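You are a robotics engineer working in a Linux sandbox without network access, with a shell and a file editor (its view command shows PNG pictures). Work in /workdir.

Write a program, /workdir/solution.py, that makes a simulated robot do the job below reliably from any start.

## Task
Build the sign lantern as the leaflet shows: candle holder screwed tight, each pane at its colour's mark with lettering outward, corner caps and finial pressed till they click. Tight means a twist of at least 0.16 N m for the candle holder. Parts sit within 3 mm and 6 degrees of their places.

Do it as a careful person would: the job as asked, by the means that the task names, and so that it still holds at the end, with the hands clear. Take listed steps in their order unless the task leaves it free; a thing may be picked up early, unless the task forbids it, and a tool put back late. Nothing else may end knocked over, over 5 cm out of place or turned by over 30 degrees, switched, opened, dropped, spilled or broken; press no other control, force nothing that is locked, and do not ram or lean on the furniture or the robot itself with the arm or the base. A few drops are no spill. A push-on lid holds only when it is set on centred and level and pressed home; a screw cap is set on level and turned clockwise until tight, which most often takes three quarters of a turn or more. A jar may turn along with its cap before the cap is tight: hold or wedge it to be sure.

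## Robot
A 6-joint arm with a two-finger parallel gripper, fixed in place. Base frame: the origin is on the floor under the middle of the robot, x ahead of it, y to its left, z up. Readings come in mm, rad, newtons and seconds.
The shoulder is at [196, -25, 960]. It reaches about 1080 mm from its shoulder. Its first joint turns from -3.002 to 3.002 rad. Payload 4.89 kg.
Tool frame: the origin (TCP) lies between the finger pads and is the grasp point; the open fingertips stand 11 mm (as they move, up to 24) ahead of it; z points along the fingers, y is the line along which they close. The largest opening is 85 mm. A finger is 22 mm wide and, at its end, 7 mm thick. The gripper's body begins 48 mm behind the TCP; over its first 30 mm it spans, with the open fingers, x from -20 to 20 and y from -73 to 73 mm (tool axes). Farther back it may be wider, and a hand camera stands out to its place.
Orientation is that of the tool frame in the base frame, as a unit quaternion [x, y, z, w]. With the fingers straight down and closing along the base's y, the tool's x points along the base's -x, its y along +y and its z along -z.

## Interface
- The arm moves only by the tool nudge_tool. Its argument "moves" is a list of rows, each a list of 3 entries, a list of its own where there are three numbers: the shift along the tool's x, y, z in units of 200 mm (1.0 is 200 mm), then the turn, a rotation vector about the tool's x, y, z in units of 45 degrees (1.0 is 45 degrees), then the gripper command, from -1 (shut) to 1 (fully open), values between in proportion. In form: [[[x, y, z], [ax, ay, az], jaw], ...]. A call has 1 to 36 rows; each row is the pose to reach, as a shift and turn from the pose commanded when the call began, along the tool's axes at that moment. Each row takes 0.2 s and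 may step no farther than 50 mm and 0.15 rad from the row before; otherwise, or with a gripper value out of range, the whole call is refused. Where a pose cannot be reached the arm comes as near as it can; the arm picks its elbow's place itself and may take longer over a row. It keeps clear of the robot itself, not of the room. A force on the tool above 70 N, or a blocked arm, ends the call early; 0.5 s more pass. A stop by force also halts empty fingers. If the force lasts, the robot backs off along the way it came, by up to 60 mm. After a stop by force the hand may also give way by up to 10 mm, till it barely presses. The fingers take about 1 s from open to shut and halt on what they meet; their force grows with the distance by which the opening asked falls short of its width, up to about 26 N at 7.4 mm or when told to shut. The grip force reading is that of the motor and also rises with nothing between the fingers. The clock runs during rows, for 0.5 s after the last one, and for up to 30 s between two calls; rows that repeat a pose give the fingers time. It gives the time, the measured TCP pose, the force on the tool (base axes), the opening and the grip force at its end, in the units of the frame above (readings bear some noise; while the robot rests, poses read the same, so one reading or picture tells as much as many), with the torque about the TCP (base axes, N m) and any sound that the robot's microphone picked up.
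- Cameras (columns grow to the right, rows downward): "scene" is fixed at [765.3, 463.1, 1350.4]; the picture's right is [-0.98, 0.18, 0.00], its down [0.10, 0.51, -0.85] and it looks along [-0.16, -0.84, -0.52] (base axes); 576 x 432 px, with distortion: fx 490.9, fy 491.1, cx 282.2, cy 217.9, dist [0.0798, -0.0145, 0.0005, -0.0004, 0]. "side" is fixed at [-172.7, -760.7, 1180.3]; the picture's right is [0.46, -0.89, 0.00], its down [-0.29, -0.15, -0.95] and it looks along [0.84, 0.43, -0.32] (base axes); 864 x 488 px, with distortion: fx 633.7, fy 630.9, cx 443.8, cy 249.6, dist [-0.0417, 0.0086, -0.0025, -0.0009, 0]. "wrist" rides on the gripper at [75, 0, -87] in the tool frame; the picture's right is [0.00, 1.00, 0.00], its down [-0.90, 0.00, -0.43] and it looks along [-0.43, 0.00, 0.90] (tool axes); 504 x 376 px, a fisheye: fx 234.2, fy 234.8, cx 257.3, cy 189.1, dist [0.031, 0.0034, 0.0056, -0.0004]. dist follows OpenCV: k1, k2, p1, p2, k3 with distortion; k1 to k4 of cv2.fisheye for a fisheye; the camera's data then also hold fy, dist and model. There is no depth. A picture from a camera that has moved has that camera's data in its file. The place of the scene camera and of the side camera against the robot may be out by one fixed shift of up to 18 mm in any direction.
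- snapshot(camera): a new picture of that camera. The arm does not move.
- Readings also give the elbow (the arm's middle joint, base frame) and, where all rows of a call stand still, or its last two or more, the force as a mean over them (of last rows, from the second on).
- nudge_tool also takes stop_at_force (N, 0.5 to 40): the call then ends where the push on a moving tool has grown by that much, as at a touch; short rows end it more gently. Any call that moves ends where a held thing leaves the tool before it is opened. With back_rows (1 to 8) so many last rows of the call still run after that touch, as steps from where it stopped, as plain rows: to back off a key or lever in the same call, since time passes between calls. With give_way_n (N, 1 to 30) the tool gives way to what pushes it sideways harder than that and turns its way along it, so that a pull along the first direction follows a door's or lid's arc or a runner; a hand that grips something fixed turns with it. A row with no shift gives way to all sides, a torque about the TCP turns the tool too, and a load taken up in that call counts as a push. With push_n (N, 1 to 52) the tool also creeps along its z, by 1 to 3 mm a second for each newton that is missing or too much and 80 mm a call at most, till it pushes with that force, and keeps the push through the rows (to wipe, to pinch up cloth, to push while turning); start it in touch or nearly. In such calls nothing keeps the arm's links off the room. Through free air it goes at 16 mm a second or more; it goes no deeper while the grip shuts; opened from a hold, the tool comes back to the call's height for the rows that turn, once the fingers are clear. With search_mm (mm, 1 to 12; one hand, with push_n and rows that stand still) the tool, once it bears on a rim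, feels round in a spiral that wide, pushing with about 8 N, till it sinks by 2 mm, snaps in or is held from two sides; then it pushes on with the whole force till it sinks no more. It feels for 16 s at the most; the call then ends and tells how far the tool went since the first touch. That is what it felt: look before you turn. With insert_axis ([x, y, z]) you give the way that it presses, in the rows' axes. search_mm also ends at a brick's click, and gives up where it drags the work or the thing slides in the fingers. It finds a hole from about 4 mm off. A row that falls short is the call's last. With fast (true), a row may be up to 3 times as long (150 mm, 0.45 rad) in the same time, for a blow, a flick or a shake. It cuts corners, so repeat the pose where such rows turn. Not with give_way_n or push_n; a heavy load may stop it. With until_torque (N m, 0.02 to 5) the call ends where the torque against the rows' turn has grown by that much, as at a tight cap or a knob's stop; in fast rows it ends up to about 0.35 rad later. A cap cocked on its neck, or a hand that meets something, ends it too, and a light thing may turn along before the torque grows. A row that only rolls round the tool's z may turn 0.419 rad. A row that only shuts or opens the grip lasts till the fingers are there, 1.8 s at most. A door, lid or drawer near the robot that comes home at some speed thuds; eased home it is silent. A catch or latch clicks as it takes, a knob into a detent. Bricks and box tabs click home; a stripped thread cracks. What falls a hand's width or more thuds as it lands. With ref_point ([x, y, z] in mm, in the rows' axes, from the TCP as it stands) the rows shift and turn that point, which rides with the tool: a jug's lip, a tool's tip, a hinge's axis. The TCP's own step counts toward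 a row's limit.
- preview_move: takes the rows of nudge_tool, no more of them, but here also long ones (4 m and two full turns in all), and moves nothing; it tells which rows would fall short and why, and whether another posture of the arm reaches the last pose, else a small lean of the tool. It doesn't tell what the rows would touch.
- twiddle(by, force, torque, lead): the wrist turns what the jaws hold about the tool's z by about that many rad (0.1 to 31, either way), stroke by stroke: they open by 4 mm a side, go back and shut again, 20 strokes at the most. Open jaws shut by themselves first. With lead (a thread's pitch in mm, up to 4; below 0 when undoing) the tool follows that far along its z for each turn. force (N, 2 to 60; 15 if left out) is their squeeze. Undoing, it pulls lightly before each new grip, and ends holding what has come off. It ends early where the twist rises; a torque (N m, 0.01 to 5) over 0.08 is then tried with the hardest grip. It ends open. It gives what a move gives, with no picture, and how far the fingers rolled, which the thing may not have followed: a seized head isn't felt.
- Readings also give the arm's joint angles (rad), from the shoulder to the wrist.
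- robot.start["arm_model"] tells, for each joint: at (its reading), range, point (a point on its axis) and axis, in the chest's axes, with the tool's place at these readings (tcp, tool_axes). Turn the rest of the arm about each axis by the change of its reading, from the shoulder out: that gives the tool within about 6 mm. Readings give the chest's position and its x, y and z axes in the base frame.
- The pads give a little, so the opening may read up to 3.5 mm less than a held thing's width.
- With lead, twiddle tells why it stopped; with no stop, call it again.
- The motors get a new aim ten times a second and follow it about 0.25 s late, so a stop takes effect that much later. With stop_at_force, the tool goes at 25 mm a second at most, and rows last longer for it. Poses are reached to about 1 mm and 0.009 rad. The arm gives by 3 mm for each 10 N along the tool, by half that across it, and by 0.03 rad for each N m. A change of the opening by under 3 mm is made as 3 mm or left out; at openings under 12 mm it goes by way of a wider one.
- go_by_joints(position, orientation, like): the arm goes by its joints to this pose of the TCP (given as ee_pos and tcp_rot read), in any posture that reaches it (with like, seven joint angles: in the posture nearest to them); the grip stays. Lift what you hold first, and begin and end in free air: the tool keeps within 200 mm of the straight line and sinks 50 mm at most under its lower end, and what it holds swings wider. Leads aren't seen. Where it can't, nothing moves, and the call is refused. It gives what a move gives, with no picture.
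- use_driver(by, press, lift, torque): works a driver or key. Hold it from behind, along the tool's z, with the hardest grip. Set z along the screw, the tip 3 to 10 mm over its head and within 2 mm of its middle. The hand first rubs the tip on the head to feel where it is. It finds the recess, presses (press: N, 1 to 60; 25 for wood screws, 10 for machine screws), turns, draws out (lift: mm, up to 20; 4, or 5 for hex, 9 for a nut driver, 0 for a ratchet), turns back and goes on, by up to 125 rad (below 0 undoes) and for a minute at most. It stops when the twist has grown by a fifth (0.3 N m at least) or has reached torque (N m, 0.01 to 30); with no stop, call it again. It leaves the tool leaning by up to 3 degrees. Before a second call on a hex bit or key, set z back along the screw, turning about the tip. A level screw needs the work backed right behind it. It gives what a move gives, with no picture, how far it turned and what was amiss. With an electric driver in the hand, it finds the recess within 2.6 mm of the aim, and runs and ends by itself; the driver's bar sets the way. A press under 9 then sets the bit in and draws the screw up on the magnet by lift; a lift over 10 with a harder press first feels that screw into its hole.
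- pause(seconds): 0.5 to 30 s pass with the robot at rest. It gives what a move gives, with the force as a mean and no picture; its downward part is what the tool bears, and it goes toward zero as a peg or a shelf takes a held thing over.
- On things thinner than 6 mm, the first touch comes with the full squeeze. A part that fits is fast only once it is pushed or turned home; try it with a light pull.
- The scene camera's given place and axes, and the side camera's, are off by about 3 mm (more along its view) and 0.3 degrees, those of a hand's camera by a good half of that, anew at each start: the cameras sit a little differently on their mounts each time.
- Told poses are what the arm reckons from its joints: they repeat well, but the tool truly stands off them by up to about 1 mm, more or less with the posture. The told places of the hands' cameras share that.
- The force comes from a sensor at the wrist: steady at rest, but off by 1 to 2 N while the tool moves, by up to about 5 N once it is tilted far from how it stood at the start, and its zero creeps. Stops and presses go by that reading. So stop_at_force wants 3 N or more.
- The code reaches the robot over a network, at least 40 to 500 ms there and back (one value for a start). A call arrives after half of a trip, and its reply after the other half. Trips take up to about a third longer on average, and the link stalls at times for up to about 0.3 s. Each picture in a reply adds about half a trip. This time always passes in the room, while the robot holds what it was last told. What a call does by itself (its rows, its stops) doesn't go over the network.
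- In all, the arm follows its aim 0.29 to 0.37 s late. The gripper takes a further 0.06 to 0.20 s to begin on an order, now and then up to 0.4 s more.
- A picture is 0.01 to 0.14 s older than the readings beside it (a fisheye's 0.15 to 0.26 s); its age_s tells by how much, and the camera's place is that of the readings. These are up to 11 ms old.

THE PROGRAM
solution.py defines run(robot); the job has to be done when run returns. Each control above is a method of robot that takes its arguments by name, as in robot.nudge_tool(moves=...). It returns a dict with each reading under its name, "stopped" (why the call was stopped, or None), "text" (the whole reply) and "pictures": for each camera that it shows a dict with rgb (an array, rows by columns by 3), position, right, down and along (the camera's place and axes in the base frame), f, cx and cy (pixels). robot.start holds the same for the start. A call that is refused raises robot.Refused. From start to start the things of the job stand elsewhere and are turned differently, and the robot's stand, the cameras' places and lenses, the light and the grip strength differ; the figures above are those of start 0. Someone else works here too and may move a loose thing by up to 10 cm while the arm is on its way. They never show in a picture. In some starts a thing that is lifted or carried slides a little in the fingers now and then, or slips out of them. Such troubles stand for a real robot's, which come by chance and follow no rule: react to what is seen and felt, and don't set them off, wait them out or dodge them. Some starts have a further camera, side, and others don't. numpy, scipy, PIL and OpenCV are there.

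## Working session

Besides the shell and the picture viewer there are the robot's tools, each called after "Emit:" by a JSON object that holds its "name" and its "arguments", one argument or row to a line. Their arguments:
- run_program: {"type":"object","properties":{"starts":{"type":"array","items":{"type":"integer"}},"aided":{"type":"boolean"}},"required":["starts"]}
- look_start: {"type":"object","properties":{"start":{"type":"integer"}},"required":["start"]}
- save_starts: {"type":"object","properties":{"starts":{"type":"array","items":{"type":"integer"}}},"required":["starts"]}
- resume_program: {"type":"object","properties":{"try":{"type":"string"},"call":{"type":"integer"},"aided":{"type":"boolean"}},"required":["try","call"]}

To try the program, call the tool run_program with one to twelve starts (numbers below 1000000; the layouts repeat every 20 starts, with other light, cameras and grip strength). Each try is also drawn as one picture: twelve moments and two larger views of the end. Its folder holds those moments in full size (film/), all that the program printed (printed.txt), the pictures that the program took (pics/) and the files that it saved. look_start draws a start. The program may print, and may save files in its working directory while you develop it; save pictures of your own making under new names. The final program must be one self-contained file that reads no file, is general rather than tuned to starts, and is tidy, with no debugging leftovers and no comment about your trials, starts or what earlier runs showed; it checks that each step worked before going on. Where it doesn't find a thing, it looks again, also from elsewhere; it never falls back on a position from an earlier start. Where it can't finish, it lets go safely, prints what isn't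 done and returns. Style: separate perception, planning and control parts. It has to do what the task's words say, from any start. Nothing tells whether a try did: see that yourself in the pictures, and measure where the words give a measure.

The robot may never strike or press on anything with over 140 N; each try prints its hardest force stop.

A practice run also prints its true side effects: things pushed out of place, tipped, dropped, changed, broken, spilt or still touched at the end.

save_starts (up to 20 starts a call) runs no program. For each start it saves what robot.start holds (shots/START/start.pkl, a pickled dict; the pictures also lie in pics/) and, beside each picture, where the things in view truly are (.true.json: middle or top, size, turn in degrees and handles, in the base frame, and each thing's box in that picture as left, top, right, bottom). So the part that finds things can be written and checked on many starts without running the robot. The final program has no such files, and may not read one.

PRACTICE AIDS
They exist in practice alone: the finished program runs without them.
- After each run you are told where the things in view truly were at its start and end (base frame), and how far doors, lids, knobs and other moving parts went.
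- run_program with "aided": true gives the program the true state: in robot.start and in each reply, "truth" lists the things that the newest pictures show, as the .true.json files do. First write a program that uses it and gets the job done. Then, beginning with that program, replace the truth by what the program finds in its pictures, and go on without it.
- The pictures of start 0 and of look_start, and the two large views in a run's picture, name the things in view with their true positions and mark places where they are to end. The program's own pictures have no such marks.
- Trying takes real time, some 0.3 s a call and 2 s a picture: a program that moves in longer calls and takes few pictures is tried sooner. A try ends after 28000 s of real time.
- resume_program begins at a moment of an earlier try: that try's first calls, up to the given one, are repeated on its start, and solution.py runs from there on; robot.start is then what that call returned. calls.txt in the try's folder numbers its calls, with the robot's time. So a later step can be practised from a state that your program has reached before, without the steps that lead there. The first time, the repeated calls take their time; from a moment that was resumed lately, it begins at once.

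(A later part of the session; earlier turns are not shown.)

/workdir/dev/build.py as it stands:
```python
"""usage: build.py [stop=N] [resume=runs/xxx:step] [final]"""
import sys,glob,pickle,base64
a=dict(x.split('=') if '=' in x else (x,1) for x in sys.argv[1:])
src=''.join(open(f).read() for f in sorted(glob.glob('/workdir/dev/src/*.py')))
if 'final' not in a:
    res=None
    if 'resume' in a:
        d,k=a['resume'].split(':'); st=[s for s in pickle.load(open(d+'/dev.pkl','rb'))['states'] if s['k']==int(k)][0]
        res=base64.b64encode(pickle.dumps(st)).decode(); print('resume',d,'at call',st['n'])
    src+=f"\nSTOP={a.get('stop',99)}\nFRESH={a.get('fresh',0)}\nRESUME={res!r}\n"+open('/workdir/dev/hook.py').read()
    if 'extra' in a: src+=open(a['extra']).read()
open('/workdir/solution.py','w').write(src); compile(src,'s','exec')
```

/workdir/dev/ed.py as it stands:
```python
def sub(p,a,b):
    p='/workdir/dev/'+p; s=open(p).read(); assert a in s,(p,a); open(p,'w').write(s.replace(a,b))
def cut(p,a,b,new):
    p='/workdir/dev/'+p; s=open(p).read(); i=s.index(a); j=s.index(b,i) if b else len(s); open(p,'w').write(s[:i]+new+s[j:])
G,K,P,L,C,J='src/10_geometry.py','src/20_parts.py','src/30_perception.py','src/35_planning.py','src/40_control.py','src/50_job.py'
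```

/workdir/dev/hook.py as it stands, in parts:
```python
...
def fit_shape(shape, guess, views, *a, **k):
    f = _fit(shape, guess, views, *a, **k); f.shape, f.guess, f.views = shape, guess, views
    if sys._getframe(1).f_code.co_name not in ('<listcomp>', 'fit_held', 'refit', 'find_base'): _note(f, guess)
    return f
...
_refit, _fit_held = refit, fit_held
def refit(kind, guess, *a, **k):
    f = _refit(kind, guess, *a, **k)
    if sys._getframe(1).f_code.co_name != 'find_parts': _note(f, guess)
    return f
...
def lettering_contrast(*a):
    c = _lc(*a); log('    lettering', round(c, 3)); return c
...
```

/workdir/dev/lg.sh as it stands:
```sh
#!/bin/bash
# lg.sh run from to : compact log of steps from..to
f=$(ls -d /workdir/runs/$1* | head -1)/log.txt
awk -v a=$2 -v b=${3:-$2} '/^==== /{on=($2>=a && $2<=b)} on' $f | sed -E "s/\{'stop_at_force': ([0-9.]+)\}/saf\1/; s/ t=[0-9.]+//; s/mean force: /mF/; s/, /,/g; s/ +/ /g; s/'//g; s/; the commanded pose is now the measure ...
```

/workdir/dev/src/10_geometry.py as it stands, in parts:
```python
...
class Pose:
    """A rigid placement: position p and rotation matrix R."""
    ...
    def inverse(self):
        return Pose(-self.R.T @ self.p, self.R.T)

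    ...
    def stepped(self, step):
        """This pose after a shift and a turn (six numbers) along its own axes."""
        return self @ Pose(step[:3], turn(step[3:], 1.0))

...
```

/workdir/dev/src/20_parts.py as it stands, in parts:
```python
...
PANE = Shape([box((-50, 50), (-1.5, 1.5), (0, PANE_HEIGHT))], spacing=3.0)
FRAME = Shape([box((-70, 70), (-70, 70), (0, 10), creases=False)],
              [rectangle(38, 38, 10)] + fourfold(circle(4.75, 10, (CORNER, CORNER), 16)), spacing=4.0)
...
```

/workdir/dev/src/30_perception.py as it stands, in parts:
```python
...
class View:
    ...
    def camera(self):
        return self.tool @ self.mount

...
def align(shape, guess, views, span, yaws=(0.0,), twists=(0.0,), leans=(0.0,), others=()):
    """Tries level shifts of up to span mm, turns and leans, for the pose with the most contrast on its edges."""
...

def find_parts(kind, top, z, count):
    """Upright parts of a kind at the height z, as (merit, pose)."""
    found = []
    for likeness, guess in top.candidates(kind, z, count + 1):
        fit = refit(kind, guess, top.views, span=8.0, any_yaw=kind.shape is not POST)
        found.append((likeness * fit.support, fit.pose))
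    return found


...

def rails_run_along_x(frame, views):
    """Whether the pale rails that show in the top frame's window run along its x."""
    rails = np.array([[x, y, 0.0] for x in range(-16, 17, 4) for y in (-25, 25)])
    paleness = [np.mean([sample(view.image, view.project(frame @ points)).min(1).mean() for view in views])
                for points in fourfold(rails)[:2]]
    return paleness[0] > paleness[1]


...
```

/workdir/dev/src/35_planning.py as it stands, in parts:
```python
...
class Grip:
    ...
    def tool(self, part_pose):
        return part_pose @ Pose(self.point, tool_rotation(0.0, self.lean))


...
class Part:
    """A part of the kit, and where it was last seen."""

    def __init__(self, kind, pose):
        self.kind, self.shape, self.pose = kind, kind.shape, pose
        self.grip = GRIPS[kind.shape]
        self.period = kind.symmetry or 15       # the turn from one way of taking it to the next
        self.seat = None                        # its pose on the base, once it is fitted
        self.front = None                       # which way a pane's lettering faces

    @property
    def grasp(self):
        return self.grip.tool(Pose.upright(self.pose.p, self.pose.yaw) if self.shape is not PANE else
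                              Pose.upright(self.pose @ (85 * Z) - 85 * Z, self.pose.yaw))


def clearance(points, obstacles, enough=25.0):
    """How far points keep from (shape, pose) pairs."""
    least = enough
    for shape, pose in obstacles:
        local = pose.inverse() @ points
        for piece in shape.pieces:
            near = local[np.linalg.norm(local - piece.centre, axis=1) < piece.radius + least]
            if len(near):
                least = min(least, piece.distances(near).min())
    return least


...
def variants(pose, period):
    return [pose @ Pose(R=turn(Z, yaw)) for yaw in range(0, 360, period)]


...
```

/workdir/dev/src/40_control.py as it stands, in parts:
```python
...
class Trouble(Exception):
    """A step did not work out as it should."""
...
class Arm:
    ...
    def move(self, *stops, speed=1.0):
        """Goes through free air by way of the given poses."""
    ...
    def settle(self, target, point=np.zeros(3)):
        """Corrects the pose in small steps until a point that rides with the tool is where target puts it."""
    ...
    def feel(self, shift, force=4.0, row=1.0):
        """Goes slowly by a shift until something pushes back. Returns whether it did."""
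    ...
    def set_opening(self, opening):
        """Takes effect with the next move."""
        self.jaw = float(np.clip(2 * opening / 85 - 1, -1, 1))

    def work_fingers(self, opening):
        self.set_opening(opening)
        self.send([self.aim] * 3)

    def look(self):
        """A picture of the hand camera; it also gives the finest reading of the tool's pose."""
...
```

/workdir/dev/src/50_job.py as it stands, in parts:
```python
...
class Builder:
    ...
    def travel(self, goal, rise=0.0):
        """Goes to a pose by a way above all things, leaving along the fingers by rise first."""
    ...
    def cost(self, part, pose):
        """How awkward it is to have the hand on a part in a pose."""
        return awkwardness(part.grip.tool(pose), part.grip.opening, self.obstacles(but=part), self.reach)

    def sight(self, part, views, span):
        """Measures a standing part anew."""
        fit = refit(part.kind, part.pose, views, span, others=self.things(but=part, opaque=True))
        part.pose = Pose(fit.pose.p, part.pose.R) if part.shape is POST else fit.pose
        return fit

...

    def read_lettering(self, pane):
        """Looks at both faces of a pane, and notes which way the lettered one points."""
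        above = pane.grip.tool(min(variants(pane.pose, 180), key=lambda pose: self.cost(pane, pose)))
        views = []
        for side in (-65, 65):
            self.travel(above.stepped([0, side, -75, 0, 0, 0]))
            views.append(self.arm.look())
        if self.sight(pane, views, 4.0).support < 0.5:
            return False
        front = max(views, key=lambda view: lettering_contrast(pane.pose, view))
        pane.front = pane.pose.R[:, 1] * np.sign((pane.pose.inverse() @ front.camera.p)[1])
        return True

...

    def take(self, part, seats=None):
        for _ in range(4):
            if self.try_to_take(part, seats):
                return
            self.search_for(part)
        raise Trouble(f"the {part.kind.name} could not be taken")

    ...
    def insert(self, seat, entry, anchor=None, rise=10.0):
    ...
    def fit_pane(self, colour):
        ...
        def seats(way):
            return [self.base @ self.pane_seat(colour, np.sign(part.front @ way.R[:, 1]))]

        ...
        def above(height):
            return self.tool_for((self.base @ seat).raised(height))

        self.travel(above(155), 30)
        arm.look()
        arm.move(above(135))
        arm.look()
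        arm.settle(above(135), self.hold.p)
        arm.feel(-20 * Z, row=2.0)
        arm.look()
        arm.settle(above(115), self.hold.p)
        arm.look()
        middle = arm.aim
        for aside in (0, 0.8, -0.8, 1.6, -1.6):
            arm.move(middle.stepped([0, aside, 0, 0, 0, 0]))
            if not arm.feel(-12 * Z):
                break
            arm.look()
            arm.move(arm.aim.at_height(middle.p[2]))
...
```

```bash
cd /workdir; W=180 dev/lg.sh 012 8 8; W=180 dev/lg.sh 012 9 9 | tail -22;  W=180 dev/lg.sh 012 10 10 | grep -v "^ File\|^ raise"
```

```text
==== 8 yellow pane
#180 travel.move n=26 p=[502.9,-481.0,968.4] r=37.0/-0.1,-0.0 F=[-0.1,0.4,-0.9] T=[-0.11,-0.01,0.03] w=31.9/0.3 
#181 LOOK 0 run.fit_pane.inspect_posts [ 503.1 -481.2 968.7]
#182 travel.move n=17 p=[577.5,-484.2,968.2] r=136.6/-0.2,-0.3 F=[-0.4,0.4,0.0] T=[-0.09,-0.1,0.02] w=31.9/0.1 
#183 LOOK 1 run.fit_pane.inspect_posts [ 577.6 -484.4 968.3]
#184 travel.move n=18 p=[568.0,-410.6,968.3] r=236.6/0.1,-0.2 F=[-0.2,0.0,0.0] T=[-0.02,-0.05,0.03] w=31.9/0.0 
#185 LOOK 2 run.fit_pane.inspect_posts [ 567.7 -411.2 968.6]
 fit BASE [ 541.5 -451.8 757.6] yaw -48.4 tilt 0.0 sup 0.99/605 d=[-0.39,0.29,0.0] r=[0. 0. 0.]
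 fit POST [ 619.2 -456.5 757.6] yaw 131.7 tilt 0.3 sup 0.82/672 d=[0.05,-0.08,0.0] r=[ 0. -0.3 0.1]
 fit POST [ 536.6 -529.3 757.6] yaw 132.0 tilt 0.2 sup 0.87/704 d=[-0.25,0.19,0.0] r=[-0.2 0.1 0.4]
 fit POST [ 546.1 -373.8 757.6] yaw 130.8 tilt 0.3 sup 0.80/615 d=[0.06,0.37,0.0] r=[ 0.3 -0.1 -0.9]
 fit POST [ 462.6 -447.4 757.6] yaw 133.2 tilt 0.3 sup 0.82/613 d=[-1.21,-0.17,0.0] r=[-0. 0.3 1.6]
#186 travel.move n=22 p=[370.4,-636.4,968.8] r=79.4/0.1,0.1 F=[0.0,0.5,-0.3] T=[-0.09,0.02,0.01] w=20.7/0.0 
#187 travel.move n=12 p=[326.7,-685.7,906.7] r=44.9/0.1,-0.3 F=[-0.2,-0.5,0.0] T=[0.06,-0.05,0.02] w=20.7/0.0 
#188 LOOK 3 take.take.read_lettering [ 326.9 -686. 907. ]
#189 travel.move n=8 p=[418.4,-777.5,906.4] r=44.9/-0.1,-0.1 F=[-0.6,0.5,-0.3] T=[-0.1,-0.09,0.02] w=20.7/0.1 
#190 LOOK 4 take.take.read_lettering [ 418.7 -777.7 906.4]
 fit PANE [ 373.5 -732.5 733.6] yaw 46.0 tilt 1.4 sup 0.92/320 d=[0.6,-0.46,-0.01] r=[-1. -1. 1.1]
 lettering 0.203
 lettering 0.013
#191 travel.move n=23 p=[377.0,-735.2,906.8] r=207.0/0.0,0.0 F=[-0.1,-0.3,-0.2] T=[0.01,-0.02,0.03] w=20.7/0.1 
#192 travel.move n=5 p=[371.8,-730.2,906.7] r=226.2/0.0,0.0 F=[0.4,-0.4,-0.4] T=[0.02,0.05,0.02] w=20.7/0.1 
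#193 LOOK 5 fit_pane.take.take [ 371.6 -730.4 906.7]
 fit PANE [ 369.9 -729.6 733.6] yaw -133.2 tilt 1.3 sup 0.83/141 d=[-3.58,2.89,0.01] r=[1.9 1.9 0.8]
#194 take.move n=9 p=[370.8,-730.1,881.2] r=226.5/0.0,0.0 F=[-0.4,0.2,0.0] T=[-0.05,-0.05,0.04] w=20.7/0.0 
#195 take.feel n=10 saf8.0 p=[370.8,-730.1,831.5] r=226.5/0.0,0.0 F=[0.2,0.1,0.0] T=[-0.04,0.0,0.01] w=20.7/0.0 
#196 LOOK 6 fit_pane.take.take [ 370.6 -730.4 831.6]
 fit PANE [ 372.1 -733.8 733.5] yaw -133.7 tilt 1.3 sup 0.94/141 d=[2.18,-4.18,-0.03] r=[-1.8 -1.9 -0.5]
 fit PANE [ 369.3 -729.9 733.6] yaw -133.5 tilt 1.3 sup 0.72/282 d=[-0.57,-0.29,0.01] r=[-0.1 -0. -0.3]
#197 settle.move n=5 p=[370.9,-731.0,831.5] r=226.5/0.0,0.0 F=[0.2,0.4,-0.5] T=[-0.08,0.0,0.02] w=20.7/0.1 
#198 take.work_fingers n=3 p=[371.8,-731.6,831.7] r=226.8/0.4,-0.3 F=[2.2,-1.4,-0.3] T=[-0.28,-0.13,-0.13] w=3.2/22.5 mF[1.5,-1.09,-0.38]
#199 LOOK 7 fit_pane.take.take [ 371.5 -731.8 831.7]
#200 travel.move n=28 p=[582.2,-414.8,1010.3] r=131.7/-0.2,0.2 F=[-0.3,0.2,-0.9] T=[-0.07,-0.05,0.01] w=2.9/21.8 
#201 LOOK 8 <module>.run.fit_pane [ 582.4 -414.9 1010.5]
#202 fit_pane.move n=5 p=[582.1,-414.8,990.3] r=131.7/-0.2,0.2 F=[0.1,0.2,-0.8] T=[-0.07,-0.04,-0.01] w=2.9/22.1 
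#203 LOOK 9 <module>.run.fit_pane [ 582.2 -415. 990.6]
#204 settle.move n=5 p=[582.2,-415.9,990.2] r=131.7/-0.2,0.2 F=[0.0,0.6,-0.8] T=[-0.12,0.0,0.0] w=2.9/22.2 
#205 fit_pane.feel n=10 saf4.0 p=[582.3,-416.0,970.5] r=131.7/-0.2,0.2 F=[-0.6,0.2,-0.9] T=[-0.04,-0.09,0.0] w=2.9/22.4 
#206 LOOK 10 <module>.run.fit_pane [ 582.3 -416. 970.5]
#207 LOOK 11 <module>.run.fit_pane [ 582.3 -416. 970.4]
#208 fit_pane.move n=1 p=[582.3,-416.0,970.5] r=131.7/-0.2,0.2 F=[-0.2,0.0,-0.9] T=[-0.01,-0.05,0.01] w=2.9/22.1 mF[-0.19,-0.02,-0.86]
#209 fit_pane.feel n=12 saf4.0 p=[581.7,-416.0,958.4] r=131.7/-0.2,0.2 F=[-0.2,-0.5,-0.5] T=[0.06,-0.04,0.03] w=2.9/21.8 
#210 fit_pane.feel n=36 saf6.0 p=[582.0,-415.6,855.5] r=131.7/-0.1,0.2 F=[-0.4,-0.1,0.0] T=[-0.04,-0.08,0.04] w=2.9/22.3 stopped in row 36: force
#211 LOOK 12 <module>.run.fit_pane [ 582.1 -415.6 855.6]
#212 let_go.work_fingers n=3 p=[582.1,-415.6,855.5] r=131.7/-0.1,0.2 F=[-0.4,-0.3,-0.1] T=[0.01,-0.06,0.04] w=16.7/0.0 mF[-0.3,-0.09,0.11]
#213 let_go.move n=6 p=[582.3,-415.9,910.4] r=131.7/-0.1,0.2 F=[0.4,0.0,-1.1] T=[-0.02,0.06,0.02] w=16.7/0.0 
 fit PANE [ 311.9 -671.9 733.5] yaw 46.1 tilt 1.3 sup 0.94/141 d=[2.12,3.2,0.01] r=[-0.2 -0.2 -2. ]
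 fit PANE [ 311.4 -672.4 733.5] yaw 46.1 tilt 1.4 sup 0.96/282 d=[1.67,2.68,0.01] r=[-0.2 -0.3 -2. ]
#230 settle.move n=5 p=[309.1,-670.5,831.2] r=46.4/-0.2,0.1 F=[-0.6,-0.5,-0.3] T=[0.02,-0.1,0.0] w=20.7/0.0 
#231 settle.move n=5 p=[310.0,-670.3,831.3] r=46.4/-0.1,0.2 F=[-0.7,-0.6,-0.1] T=[0.05,-0.1,0.01] w=20.7/0.1 
#232 settle.move n=5 p=[309.9,-671.6,831.3] r=46.4/-0.1,0.2 F=[-0.8,-0.1,-0.5] T=[0.0,-0.14,0.03] w=20.7/0.0 
#233 take.work_fingers n=3 p=[310.3,-672.0,831.2] r=46.3/0.1,0.0 F=[2.2,-1.8,-0.9] T=[-0.12,-0.13,0.0] w=2.9/22.6 mF[0.97,-1.32,-0.75]
#234 LOOK 20 fit_pane.take.take [ 310.5 -672. 831.3]
#235 travel.move n=34 p=[560.2,-503.7,1010.2] r=209.8/-0.2,-0.3 F=[-0.7,0.2,-1.4] T=[-0.05,-0.1,0.01] w=2.9/22.4 
#236 travel.move n=4 p=[577.7,-492.5,1010.1] r=221.4/-0.1,-0.1 F=[-0.6,0.1,-1.5] T=[-0.06,-0.12,0.0] w=2.9/22.1 
#237 LOOK 21 <module>.run.fit_pane [ 577.6 -492.9 1010.4]
#238 fit_pane.move n=5 p=[578.0,-492.7,990.2] r=221.4/-0.2,-0.2 F=[-0.1,0.1,-0.7] T=[-0.02,0.0,0.02] w=2.9/22.0 
#239 LOOK 22 <module>.run.fit_pane [ 577.7 -492.9 990.4]
#240 settle.move n=5 p=[578.0,-492.6,990.2] r=221.4/-0.1,-0.1 F=[-0.3,0.2,-0.8] T=[-0.04,-0.04,0.01] w=2.9/22.2 
#241 fit_pane.feel n=10 saf4.0 p=[578.7,-492.6,970.2] r=221.4/-0.1,-0.1 F=[-0.1,0.2,-0.5] T=[-0.05,-0.03,0.04] w=2.9/22.6 
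#242 LOOK 23 <module>.run.fit_pane [ 578.4 -493. 970.6]
#243 LOOK 24 <module>.run.fit_pane [ 578.4 -492.9 970.6]
#244 fit_pane.move n=1 p=[578.7,-492.6,970.3] r=221.4/-0.1,-0.1 F=[0.1,-0.1,-0.7] T=[0.0,0.0,0.03] w=2.9/21.4 mF[0.03,-0.03,-0.6]
#245 fit_pane.feel n=12 saf4.0 p=[578.7,-492.9,957.9] r=221.4/-0.1,-0.1 F=[-0.4,0.2,-1.2] T=[-0.03,-0.05,0.01] w=2.9/21.9 
#246 fit_pane.feel n=36 saf6.0 p=[578.6,-493.1,855.5] r=221.4/-0.1,-0.0 F=[0.2,-0.2,0.3] T=[0.05,0.0,0.02] w=2.9/22.1 stopped in row 36: force
#247 LOOK 25 <module>.run.fit_pane [ 578.6 -493.3 855.6]
#248 let_go.work_fingers n=3 p=[578.6,-493.1,855.5] r=221.4/-0.1,-0.1 F=[0.1,0.0,0.3] T=[-0.03,0.01,0.01] w=16.7/0.1 mF[-0.05,-0.17,0.31]
#249 let_go.move n=6 p=[578.8,-492.7,909.7] r=221.4/-0.1,-0.1 F=[-0.1,-0.2,-0.9] T=[0.01,-0.05,0.0] w=16.7/0.1 
==== 10 orange pane
#250 travel.move n=27 p=[513.7,-481.8,968.1] r=63.5/-0.2,-0.1 F=[-0.1,-0.1,-0.8] T=[-0.01,-0.02,0.02] w=16.7/0.0 
#251 travel.move n=6 p=[502.2,-480.3,968.2] r=37.0/-0.1,0.1 F=[0.4,-0.1,-0.4] T=[0.01,0.03,-0.01] w=16.7/0.0 
#252 LOOK 26 run.fit_pane.inspect_posts [ 502.7 -480.4 968.4]
#253 travel.move n=17 p=[577.1,-484.4,968.5] r=136.7/-0.1,-0.1 F=[-0.1,-0.3,-0.6] T=[0.0,-0.03,0.0] w=16.7/0.1 
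#254 LOOK 27 run.fit_pane.inspect_posts [ 577.3 -484.5 968.7]
#255 travel.move n=18 p=[568.4,-410.2,968.3] r=236.7/0.0,-0.3 F=[0.1,0.1,-0.1] T=[-0.03,-0.01,0.01] w=16.7/0.0 
#256 LOOK 28 run.fit_pane.inspect_posts [ 568.4 -410.8 968.8]
 fit BASE [ 541.8 -451.8 757.6] yaw -48.4 tilt 0.0 sup 0.99/321 d=[0.14,-0.12,0.0] r=[ 0. 0. -0.]
 fit POST [ 619.9 -456.7 757.6] yaw 133.2 tilt 0.4 sup 0.81/342 d=[0.01,0.16,-0.0] r=[0.1 0.1 1. ]
 fit POST [ 537.2 -529.1 757.6] yaw 131.9 tilt 0.1 sup 0.83/575 d=[0.34,0.71,-0.0] r=[ 0.2 -0.1 -0.3]
 fit POST [ 546.3 -373.9 757.6] yaw 129.5 tilt 0.4 sup 0.80/506 d=[-0.02,-0.15,-0.0] r=[-0.1 -0. -0.8]
 fit POST [ 461.5 -447.4 757.6] yaw 133.9 tilt 1.0 sup 0.81/613 d=[-0.58,-0.08,0.01] r=[-0.1 0.3 0.5]
#257 travel.move n=23 p=[385.3,-673.2,968.2] r=72.8/0.1,0.2 F=[-0.1,0.2,-0.6] T=[-0.06,-0.02,0.03] w=20.7/0.0 
#258 travel.move n=11 p=[355.6,-715.7,906.2] r=46.2/0.0,-0.1 F=[0.2,-0.2,-0.2] T=[0.03,0.03,0.01] w=20.7/0.2 
#259 LOOK 29 take.take.read_lettering [ 355.7 -715.7 906.3]
#260 travel.move n=11 p=[450.0,-804.9,906.4] r=46.2/0.0,-0.1 F=[-0.1,0.6,-0.5] T=[-0.12,-0.02,0.02] w=20.7/0.1 
#261 LOOK 30 take.take.read_lettering [ 449.9 -805. 906.5]
 fit PANE [ 403.8 -762. 733.6] yaw 46.3 tilt 1.3 sup 0.94/320 d=[0.91,-0.92,-0.01] r=[-0.9 -1. 0.1]
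 lettering 0.195
 lettering 0.011
#262 travel.move n=10 p=[402.1,-759.9,906.7] r=46.2/0.2,-0.2 F=[0.1,-0.6,-0.5] T=[0.06,-0.01,0.0] w=20.7/0.1 
#263 LOOK 31 fit_pane.take.take [ 402.3 -760. 906.5]
 fit PANE [ 408.6 -752.4 733.6] yaw 45.8 tilt 0.6 sup 0.72/140 d=[4.77,9.55,0.0] r=[ 1.4 1.4 -0.6]
#264 take.move n=9 p=[409.3,-752.3,881.9] r=45.6/0.0,-0.1 F=[-0.3,0.2,0.0] T=[-0.05,-0.06,0.02] w=20.7/0.0 
#265 take.feel n=10 saf8.0 p=[409.1,-752.6,831.4] r=45.6/0.0,-0.1 F=[-0.2,0.4,0.4] T=[-0.1,-0.02,0.01] w=20.7/0.0 
#266 LOOK 32 fit_pane.take.take [ 409.4 -752.7 831.3]
 fit PANE [ 415.8 -748.2 733.6] yaw 46.1 tilt 0.7 sup 0.47/141 d=[7.23,4.28,0.0] r=[-0.9 -1. 0.3]
 fit PANE [ 415.6 -747.9 733.6] yaw 46.1 tilt 0.5 sup 0.44/281 d=[7.01,4.52,0.0] r=[-0.8 -0.8 0.3]
#267 settle.move n=5 p=[414.3,-747.5,831.2] r=45.6/0.0,-0.1 F=[-0.6,0.0,-0.2] T=[0.01,-0.09,0.02] w=20.7/0.2 
#268 settle.move n=5 p=[415.3,-747.3,831.1] r=46.2/0.0,-0.1 F=[-0.9,-0.3,-0.2] T=[0.01,-0.15,0.01] w=20.7/0.0 
#269 take.work_fingers n=3 p=[415.6,-747.5,831.1] r=46.2/0.2,-0.3 F=[0.7,-1.1,-0.3] T=[-0.11,-0.2,0.03] w=2.9/22.0 mF[0.05,-0.79,-0.21]
#270 LOOK 33 fit_pane.take.take [ 415.8 -748. 831.3]
#271 travel.move n=27 p=[500.4,-487.5,1009.9] r=131.8/-0.0,0.3 F=[0.2,-0.1,-1.2] T=[0.0,0.02,0.02] w=2.9/22.8 
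#272 LOOK 34 <module>.run.fit_pane [ 500.4 -487.5 1009.9]
#273 fit_pane.move n=5 p=[500.7,-487.5,990.0] r=131.8/-0.0,0.3 F=[0.0,0.1,-0.4] T=[-0.03,-0.01,-0.01] w=2.9/21.6 
#274 LOOK 35 <module>.run.fit_pane [ 500.4 -487.7 990.1]
#275 fit_pane.feel n=10 saf4.0 p=[500.7,-488.0,984.8] r=131.8/0.2,-0.2 F=[-0.1,-0.1,-0.4] T=[0.0,-0.04,0.04] w=2.9/22.0 stopped in row 6: force
#276 LOOK 36 <module>.run.fit_pane [ 500.6 -488.3 984.8]
#277 settle.move n=5 p=[499.2,-486.4,973.0] r=131.8/0.4,-0.4 F=[-0.4,-0.2,3.5] T=[-0.21,-0.26,0.03] w=2.9/22.1 
#278 settle.move n=5 p=[499.9,-487.7,969.9] r=131.8/-0.2,0.1 F=[-0.7,0.7,4.8] T=[-0.26,-0.28,0.02] w=2.9/22.1 
#279 settle.move n=5 p=[500.6,-487.6,970.0] r=131.8/-0.3,0.1 F=[-1.2,1.1,3.5] T=[-0.28,-0.24,0.02] w=2.9/21.8 
#280 LOOK 37 <module>.run.fit_pane [ 500.6 -487.6 970.1]
#281 fit_pane.move n=1 p=[500.6,-487.6,970.0] r=131.8/-0.3,0.1 F=[-1.3,1.0,3.6] T=[-0.28,-0.26,0.01] w=2.9/21.8 mF[-1.23,0.91,3.53]
#282 fit_pane.feel n=12 saf4.0 p=[499.9,-487.5,963.6] r=131.8/-0.2,0.1 F=[-1.4,2.0,1.4] T=[-0.15,-0.08,0.02] w=2.9/22.3 stopped in row 10: force
#283 LOOK 38 <module>.run.fit_pane [ 500.3 -487.6 963.4]
#284 fit_pane.move n=5 p=[501.0,-488.2,969.4] r=131.9/-0.6,0.5 F=[-0.2,0.5,-0.4] T=[-0.07,-0.02,0.02] w=2.9/22.3 
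#285 fit_pane.move n=5 p=[501.1,-487.4,970.1] r=131.9/-0.6,0.5 F=[0.0,0.1,-1.1] T=[-0.03,0.0,0.0] w=2.9/22.2 
#286 fit_pane.feel n=12 saf4.0 p=[500.9,-486.5,969.2] r=131.8/-0.5,0.2 F=[-0.4,0.7,0.2] T=[-0.14,-0.07,0.02] w=2.9/21.4 stopped in row 5: force
#287 LOOK 39 <module>.run.fit_pane [ 501. -486.6 969.4]
#288 fit_pane.move n=5 p=[501.0,-486.7,970.1] r=131.8/-0.5,0.2 F=[-0.4,0.7,-1.0] T=[-0.11,-0.06,0.01] w=2.9/22.1 
#289 fit_pane.move n=5 p=[500.3,-488.5,970.0] r=131.8/-0.5,0.2 F=[0.2,0.3,-0.9] T=[-0.06,0.03,0.03] w=2.9/22.0 
#290 fit_pane.feel n=12 saf4.0 p=[500.4,-488.9,969.3] r=131.8/-0.2,-0.2 F=[0.1,0.4,-0.4] T=[-0.07,-0.02,0.01] w=2.9/21.8 stopped in row 5: force
#291 LOOK 40 <module>.run.fit_pane [ 500.3 -488.7 969.2]
#292 fit_pane.move n=5 p=[500.9,-488.2,970.3] r=131.8/-0.6,0.4 F=[0.1,0.2,-0.9] T=[-0.05,0.02,0.03] w=2.9/22.6 
#293 fit_pane.move n=5 p=[501.8,-486.4,969.9] r=131.8/-0.6,0.4 F=[-0.5,0.2,-1.5] T=[-0.04,-0.08,0.02] w=2.9/22.2 
#294 fit_pane.feel n=12 saf4.0 p=[501.7,-486.2,969.0] r=131.8/-0.4,0.2 F=[-0.4,0.7,0.0] T=[-0.12,-0.07,0.01] w=2.9/22.3 stopped in row 5: force
#295 LOOK 41 <module>.run.fit_pane [ 501.7 -486. 969.1]
#296 fit_pane.move n=5 p=[501.8,-486.1,969.9] r=131.8/-0.4,0.2 F=[-0.5,0.4,-1.5] T=[-0.05,-0.07,0.02] w=2.9/21.9 
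#297 fit_pane.move n=5 p=[499.8,-488.2,970.1] r=131.8/-0.4,0.2 F=[0.1,0.7,-1.3] T=[-0.09,0.03,0.02] w=2.9/22.0 
#298 fit_pane.feel n=12 saf4.0 p=[499.9,-488.6,969.4] r=131.8/-0.4,0.0 F=[-0.3,0.3,0.2] T=[-0.11,-0.06,0.02] w=2.9/22.6 stopped in row 4: force
#299 LOOK 42 <module>.run.fit_pane [ 500.1 -488.5 969.5]
#300 fit_pane.move n=5 p=[499.8,-488.5,970.2] r=131.8/-0.4,0.2 F=[0.1,-0.2,-1.6] T=[0.03,0.03,0.02] w=2.9/21.7 
Traceback (most recent call last):
<run_path>.Trouble: not seated
```

```bash
cd /workdir; python dev/rv.py 012 2 750 f8 f11 f35 f36
```

```text
(no output)
```

View /workdir/tmp/a.png

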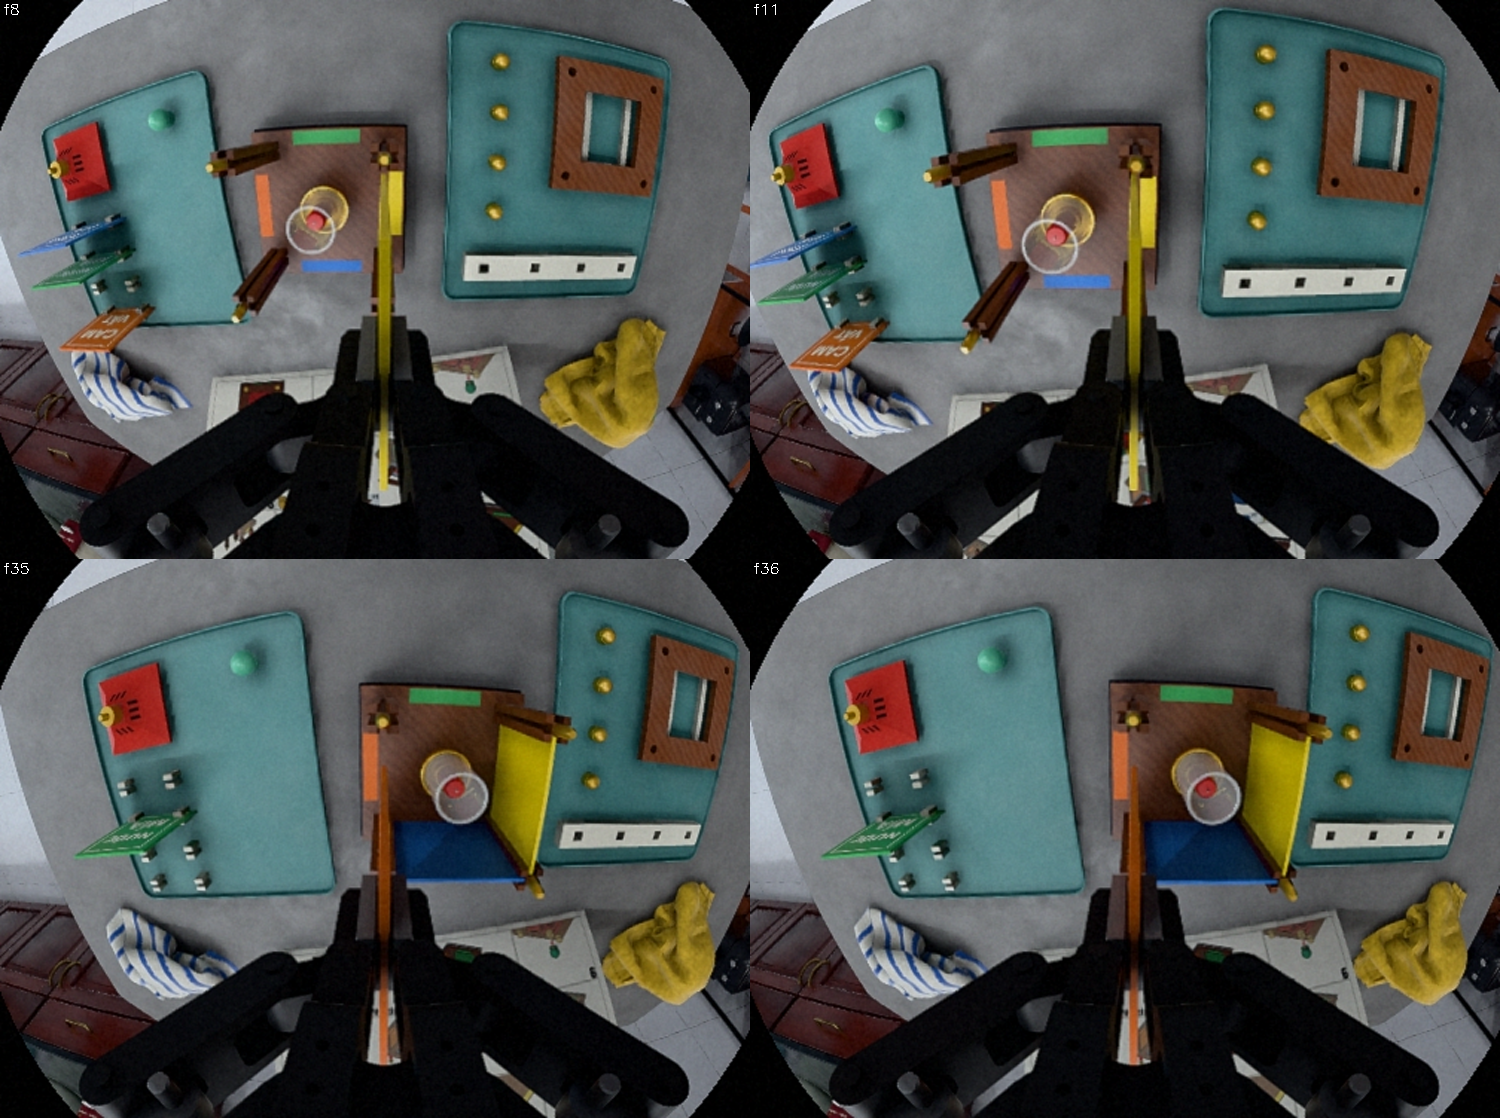

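```bash
cd /workdir; cat > tmp/e.py <<'E'
import sys; sys.path.insert(0,'dev')
from ed import *
cut(J,'    def read_lettering(','    def take(','''    def look_over(self, part):
        """Pictures of a part from above it: one, or one of each face of a pane."""
        part.pose = min(part.ways(), key=lambda way: self.cost(part, way))
        views = []
        for side in (-65, 65) if part.shape is PANE else (0,):
            self.travel(part.grasp.stepped([0, side, -75, 0, 0, 0]))
            views.append(self.arm.look())
        return views

    def try_to_take(self, part, seats):
        arm, grip = self.arm, part.grip
        arm.set_opening(grip.opening)
        views = self.look_over(part)
        if self.sight(part, views, 4.0).support < 0.4:
            return False
        if part.shape is PANE:
            part.front = lettered_side(part.pose, views)
            part.pose = min(part.ways(), key=lambda way: self.cost(part, way) + self.cost(part, seats(way)[0]))
        hover = part.grasp.stepped([0, 0, -75, 0, 0, 0])
        self.travel(hover)
        arm.move(part.grasp.stepped([0, 0, -50, 0, 0, 0]))
        if not arm.feel(part.grasp.p - arm.aim.p, force=8.0, row=5.0):
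            views.append(arm.look())
            if refit(part.kind, part.pose, views[-1:]).support > 0.35:
                self.sight(part, views)
                arm.settle(part.grasp)
                arm.work_fingers(0)
                if abs(arm.opening - grip.width) < 2.5:
                    arm.look()
                    self.held, self.hold = part, arm.tool.inverse() @ part.upright
                    if part.shape is PANE:
                        self.hold = Pose(self.hold.p, grip.tool(Pose()).R.T)
                    self.hold.p[1] = grip.tool(Pose()).inverse().p[1]
                    return True
                arm.work_fingers(grip.opening)
        arm.move(hover)
        return False

''')
sub(J,"def sight(self, part, views, span):","def sight(self, part, views, span=0.0):")
cut(L,'''    @property
    def grasp''','''def clearance''','''    @property
    def upright(self):
        """Its pose once the fingers have set it straight."""
        pads = Z * (self.grip.point[2] - 12)
        return Pose.upright(self.pose @ pads - pads, self.pose.yaw)

    @property
    def grasp(self):
        return self.grip.tool(self.upright)

    def ways(self):
        """Its pose, counted in all the ways that it can be taken."""
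        return variants(self.pose, 180 if self.shape is FRAME else self.period)


''')
cut(P,'def refit(','def find_parts(','''def refit(kind, guess, views, span=0.0, any_yaw=False, others=()):
    """The pose of a part that stands within span mm of the guess; a pane may lean a little in its clips."""
    if span:
        yaws = np.arange(0, 90, 5.0) if any_yaw and kind.symmetry == 90 else (0.0,)
        twists = (-2.0, -1.0, 0.0, 1.0, 2.0) if kind.symmetry else (0.0,)
        leans = np.linspace(-1.5, 1.5, 7) if kind.shape is PANE else (0.0,)
        guess = align(kind.shape, guess, views, span, yaws, twists, leans, others)
    spreads = (20, 20, 0, 2 * (kind.shape is PANE), 0, 20 * bool(kind.symmetry))
    return fit_shape(kind.shape, guess, views, spreads, others, reaches=(2.0, 1.5, 1.2))


''')
sub(P,'''def rails_run_along_x(''','''def lettered_side(pane, views):
    """The way that a pane's lettering faces, from a view of each of its faces."""
    front = max(views, key=lambda view: lettering_contrast(pane, view))
    return pane.R[:, 1] * np.sign((pane.inverse() @ front.camera.p)[1])


def rails_run_along_x(''')
sub(J,'''        arm.feel(-20 * Z, row=2.0)
        arm.look()
''','''        if arm.feel(-20 * Z, row=2.0):
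            raise Trouble("pin")
''')
E
python tmp/e.py; python dev/build.py resume=runs/012_start21:10
```

```text
resume runs/012_start21 at call 249
```

Emit:
{"name": "resume_program", "arguments": {
  "try": "012_start21",
  "call": 249
}}

```text
start 21: the program ran to its end; ended at 897 s after 190 calls; force stops 0; side effects: none; picture: runs/014_start21/film.png
truly, at the start (base frame, mm): sign lantern base middle [542.0, -452.0, 751.0], turned -138.0 degrees; sign candle middle [383.0, -544.0, 759.0], turned -134.0 degrees; glass chimney middle [490.0, -646.0, 770.0], turned -134.0 degrees; lantern post middle [850.0, -269.0, 807.0], turned -137.0 degrees; lantern post middle [805.0, -311.0, 807.0], turned -137.0 degrees; lantern post middle [759.0, -353.0, 807.0], turned -137.0 degrees; lantern post middle [714.0, -395.0, 807.0], turned -137.0 degrees; green lantern pane middle [341.0, -702.0, 788.0], turned -134.0 degrees; orange lantern pane middle [403.0, -761.0, 788.0], turned -134.0 degrees; blue lantern pane middle [310.0, -672.0, 788.0], turned -134.0 degrees; yellow lantern pane middle [372.0, -732.0, 788.0], turned -134.0 degrees; lantern top frame middle [705.0, -183.0, 747.0], turned -137.0 degrees; lantern roof middle [251.0, -616.0, 765.0], turned -134.0 degrees; candle holder middle [432.0, -590.0, 747.0], turned -134.0 degrees; corner cap middle [571.0, -229.0, 743.0], turned -137.0 degrees; corner cap middle [606.0, -267.0, 743.0], turned -137.0 degrees
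truly, at the end (base frame, mm): sign lantern base middle [542.0, -452.0, 751.0], turned -138.0 degrees; sign candle middle [541.0, -452.0, 801.0], turned -122.0 degrees; glass chimney middle [542.0, -452.0, 812.0], turned -122.0 degrees; lantern post middle [537.0, -530.0, 816.0], turned -138.0 degrees; lantern post middle [464.0, -447.0, 816.0], turned -138.0 degrees; lantern post middle [546.0, -374.0, 816.0], turned 132.0 degrees; lantern post middle [620.0, -457.0, 816.0], turned 131.0 degrees; green lantern pane middle [505.0, -411.0, 812.0], turned -138.0 degrees; orange lantern pane middle [500.0, -488.0, 812.0], turned -48.0 degrees; blue lantern pane middle [578.0, -493.0, 812.0], turned 41.0 degrees; yellow lantern pane middle [583.0, -416.0, 812.0], turned 132.0 degrees; lantern top frame middle [542.0, -452.0, 873.0], turned 132.0 degrees; lantern roof middle [543.0, -452.0, 903.0], turned -138.0 degrees; candle holder middle [542.0, -452.0, 775.0], turned -97.0 degrees; corner cap middle [537.0, -530.0, 888.0], turned -156.0 degrees; corner cap middle [463.0, -447.0, 888.0], turned -153.0 degrees
10 orange pane done 280 58s
11 green pane done 311 74s
12 top frame done 328 38s
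13 corner cap done 348 103s
14 corner cap done 366 70s
15 corner cap done 384 54s
16 corner cap done 401 72s
17 roof done 418 43s
18 finial done 439 68s
```

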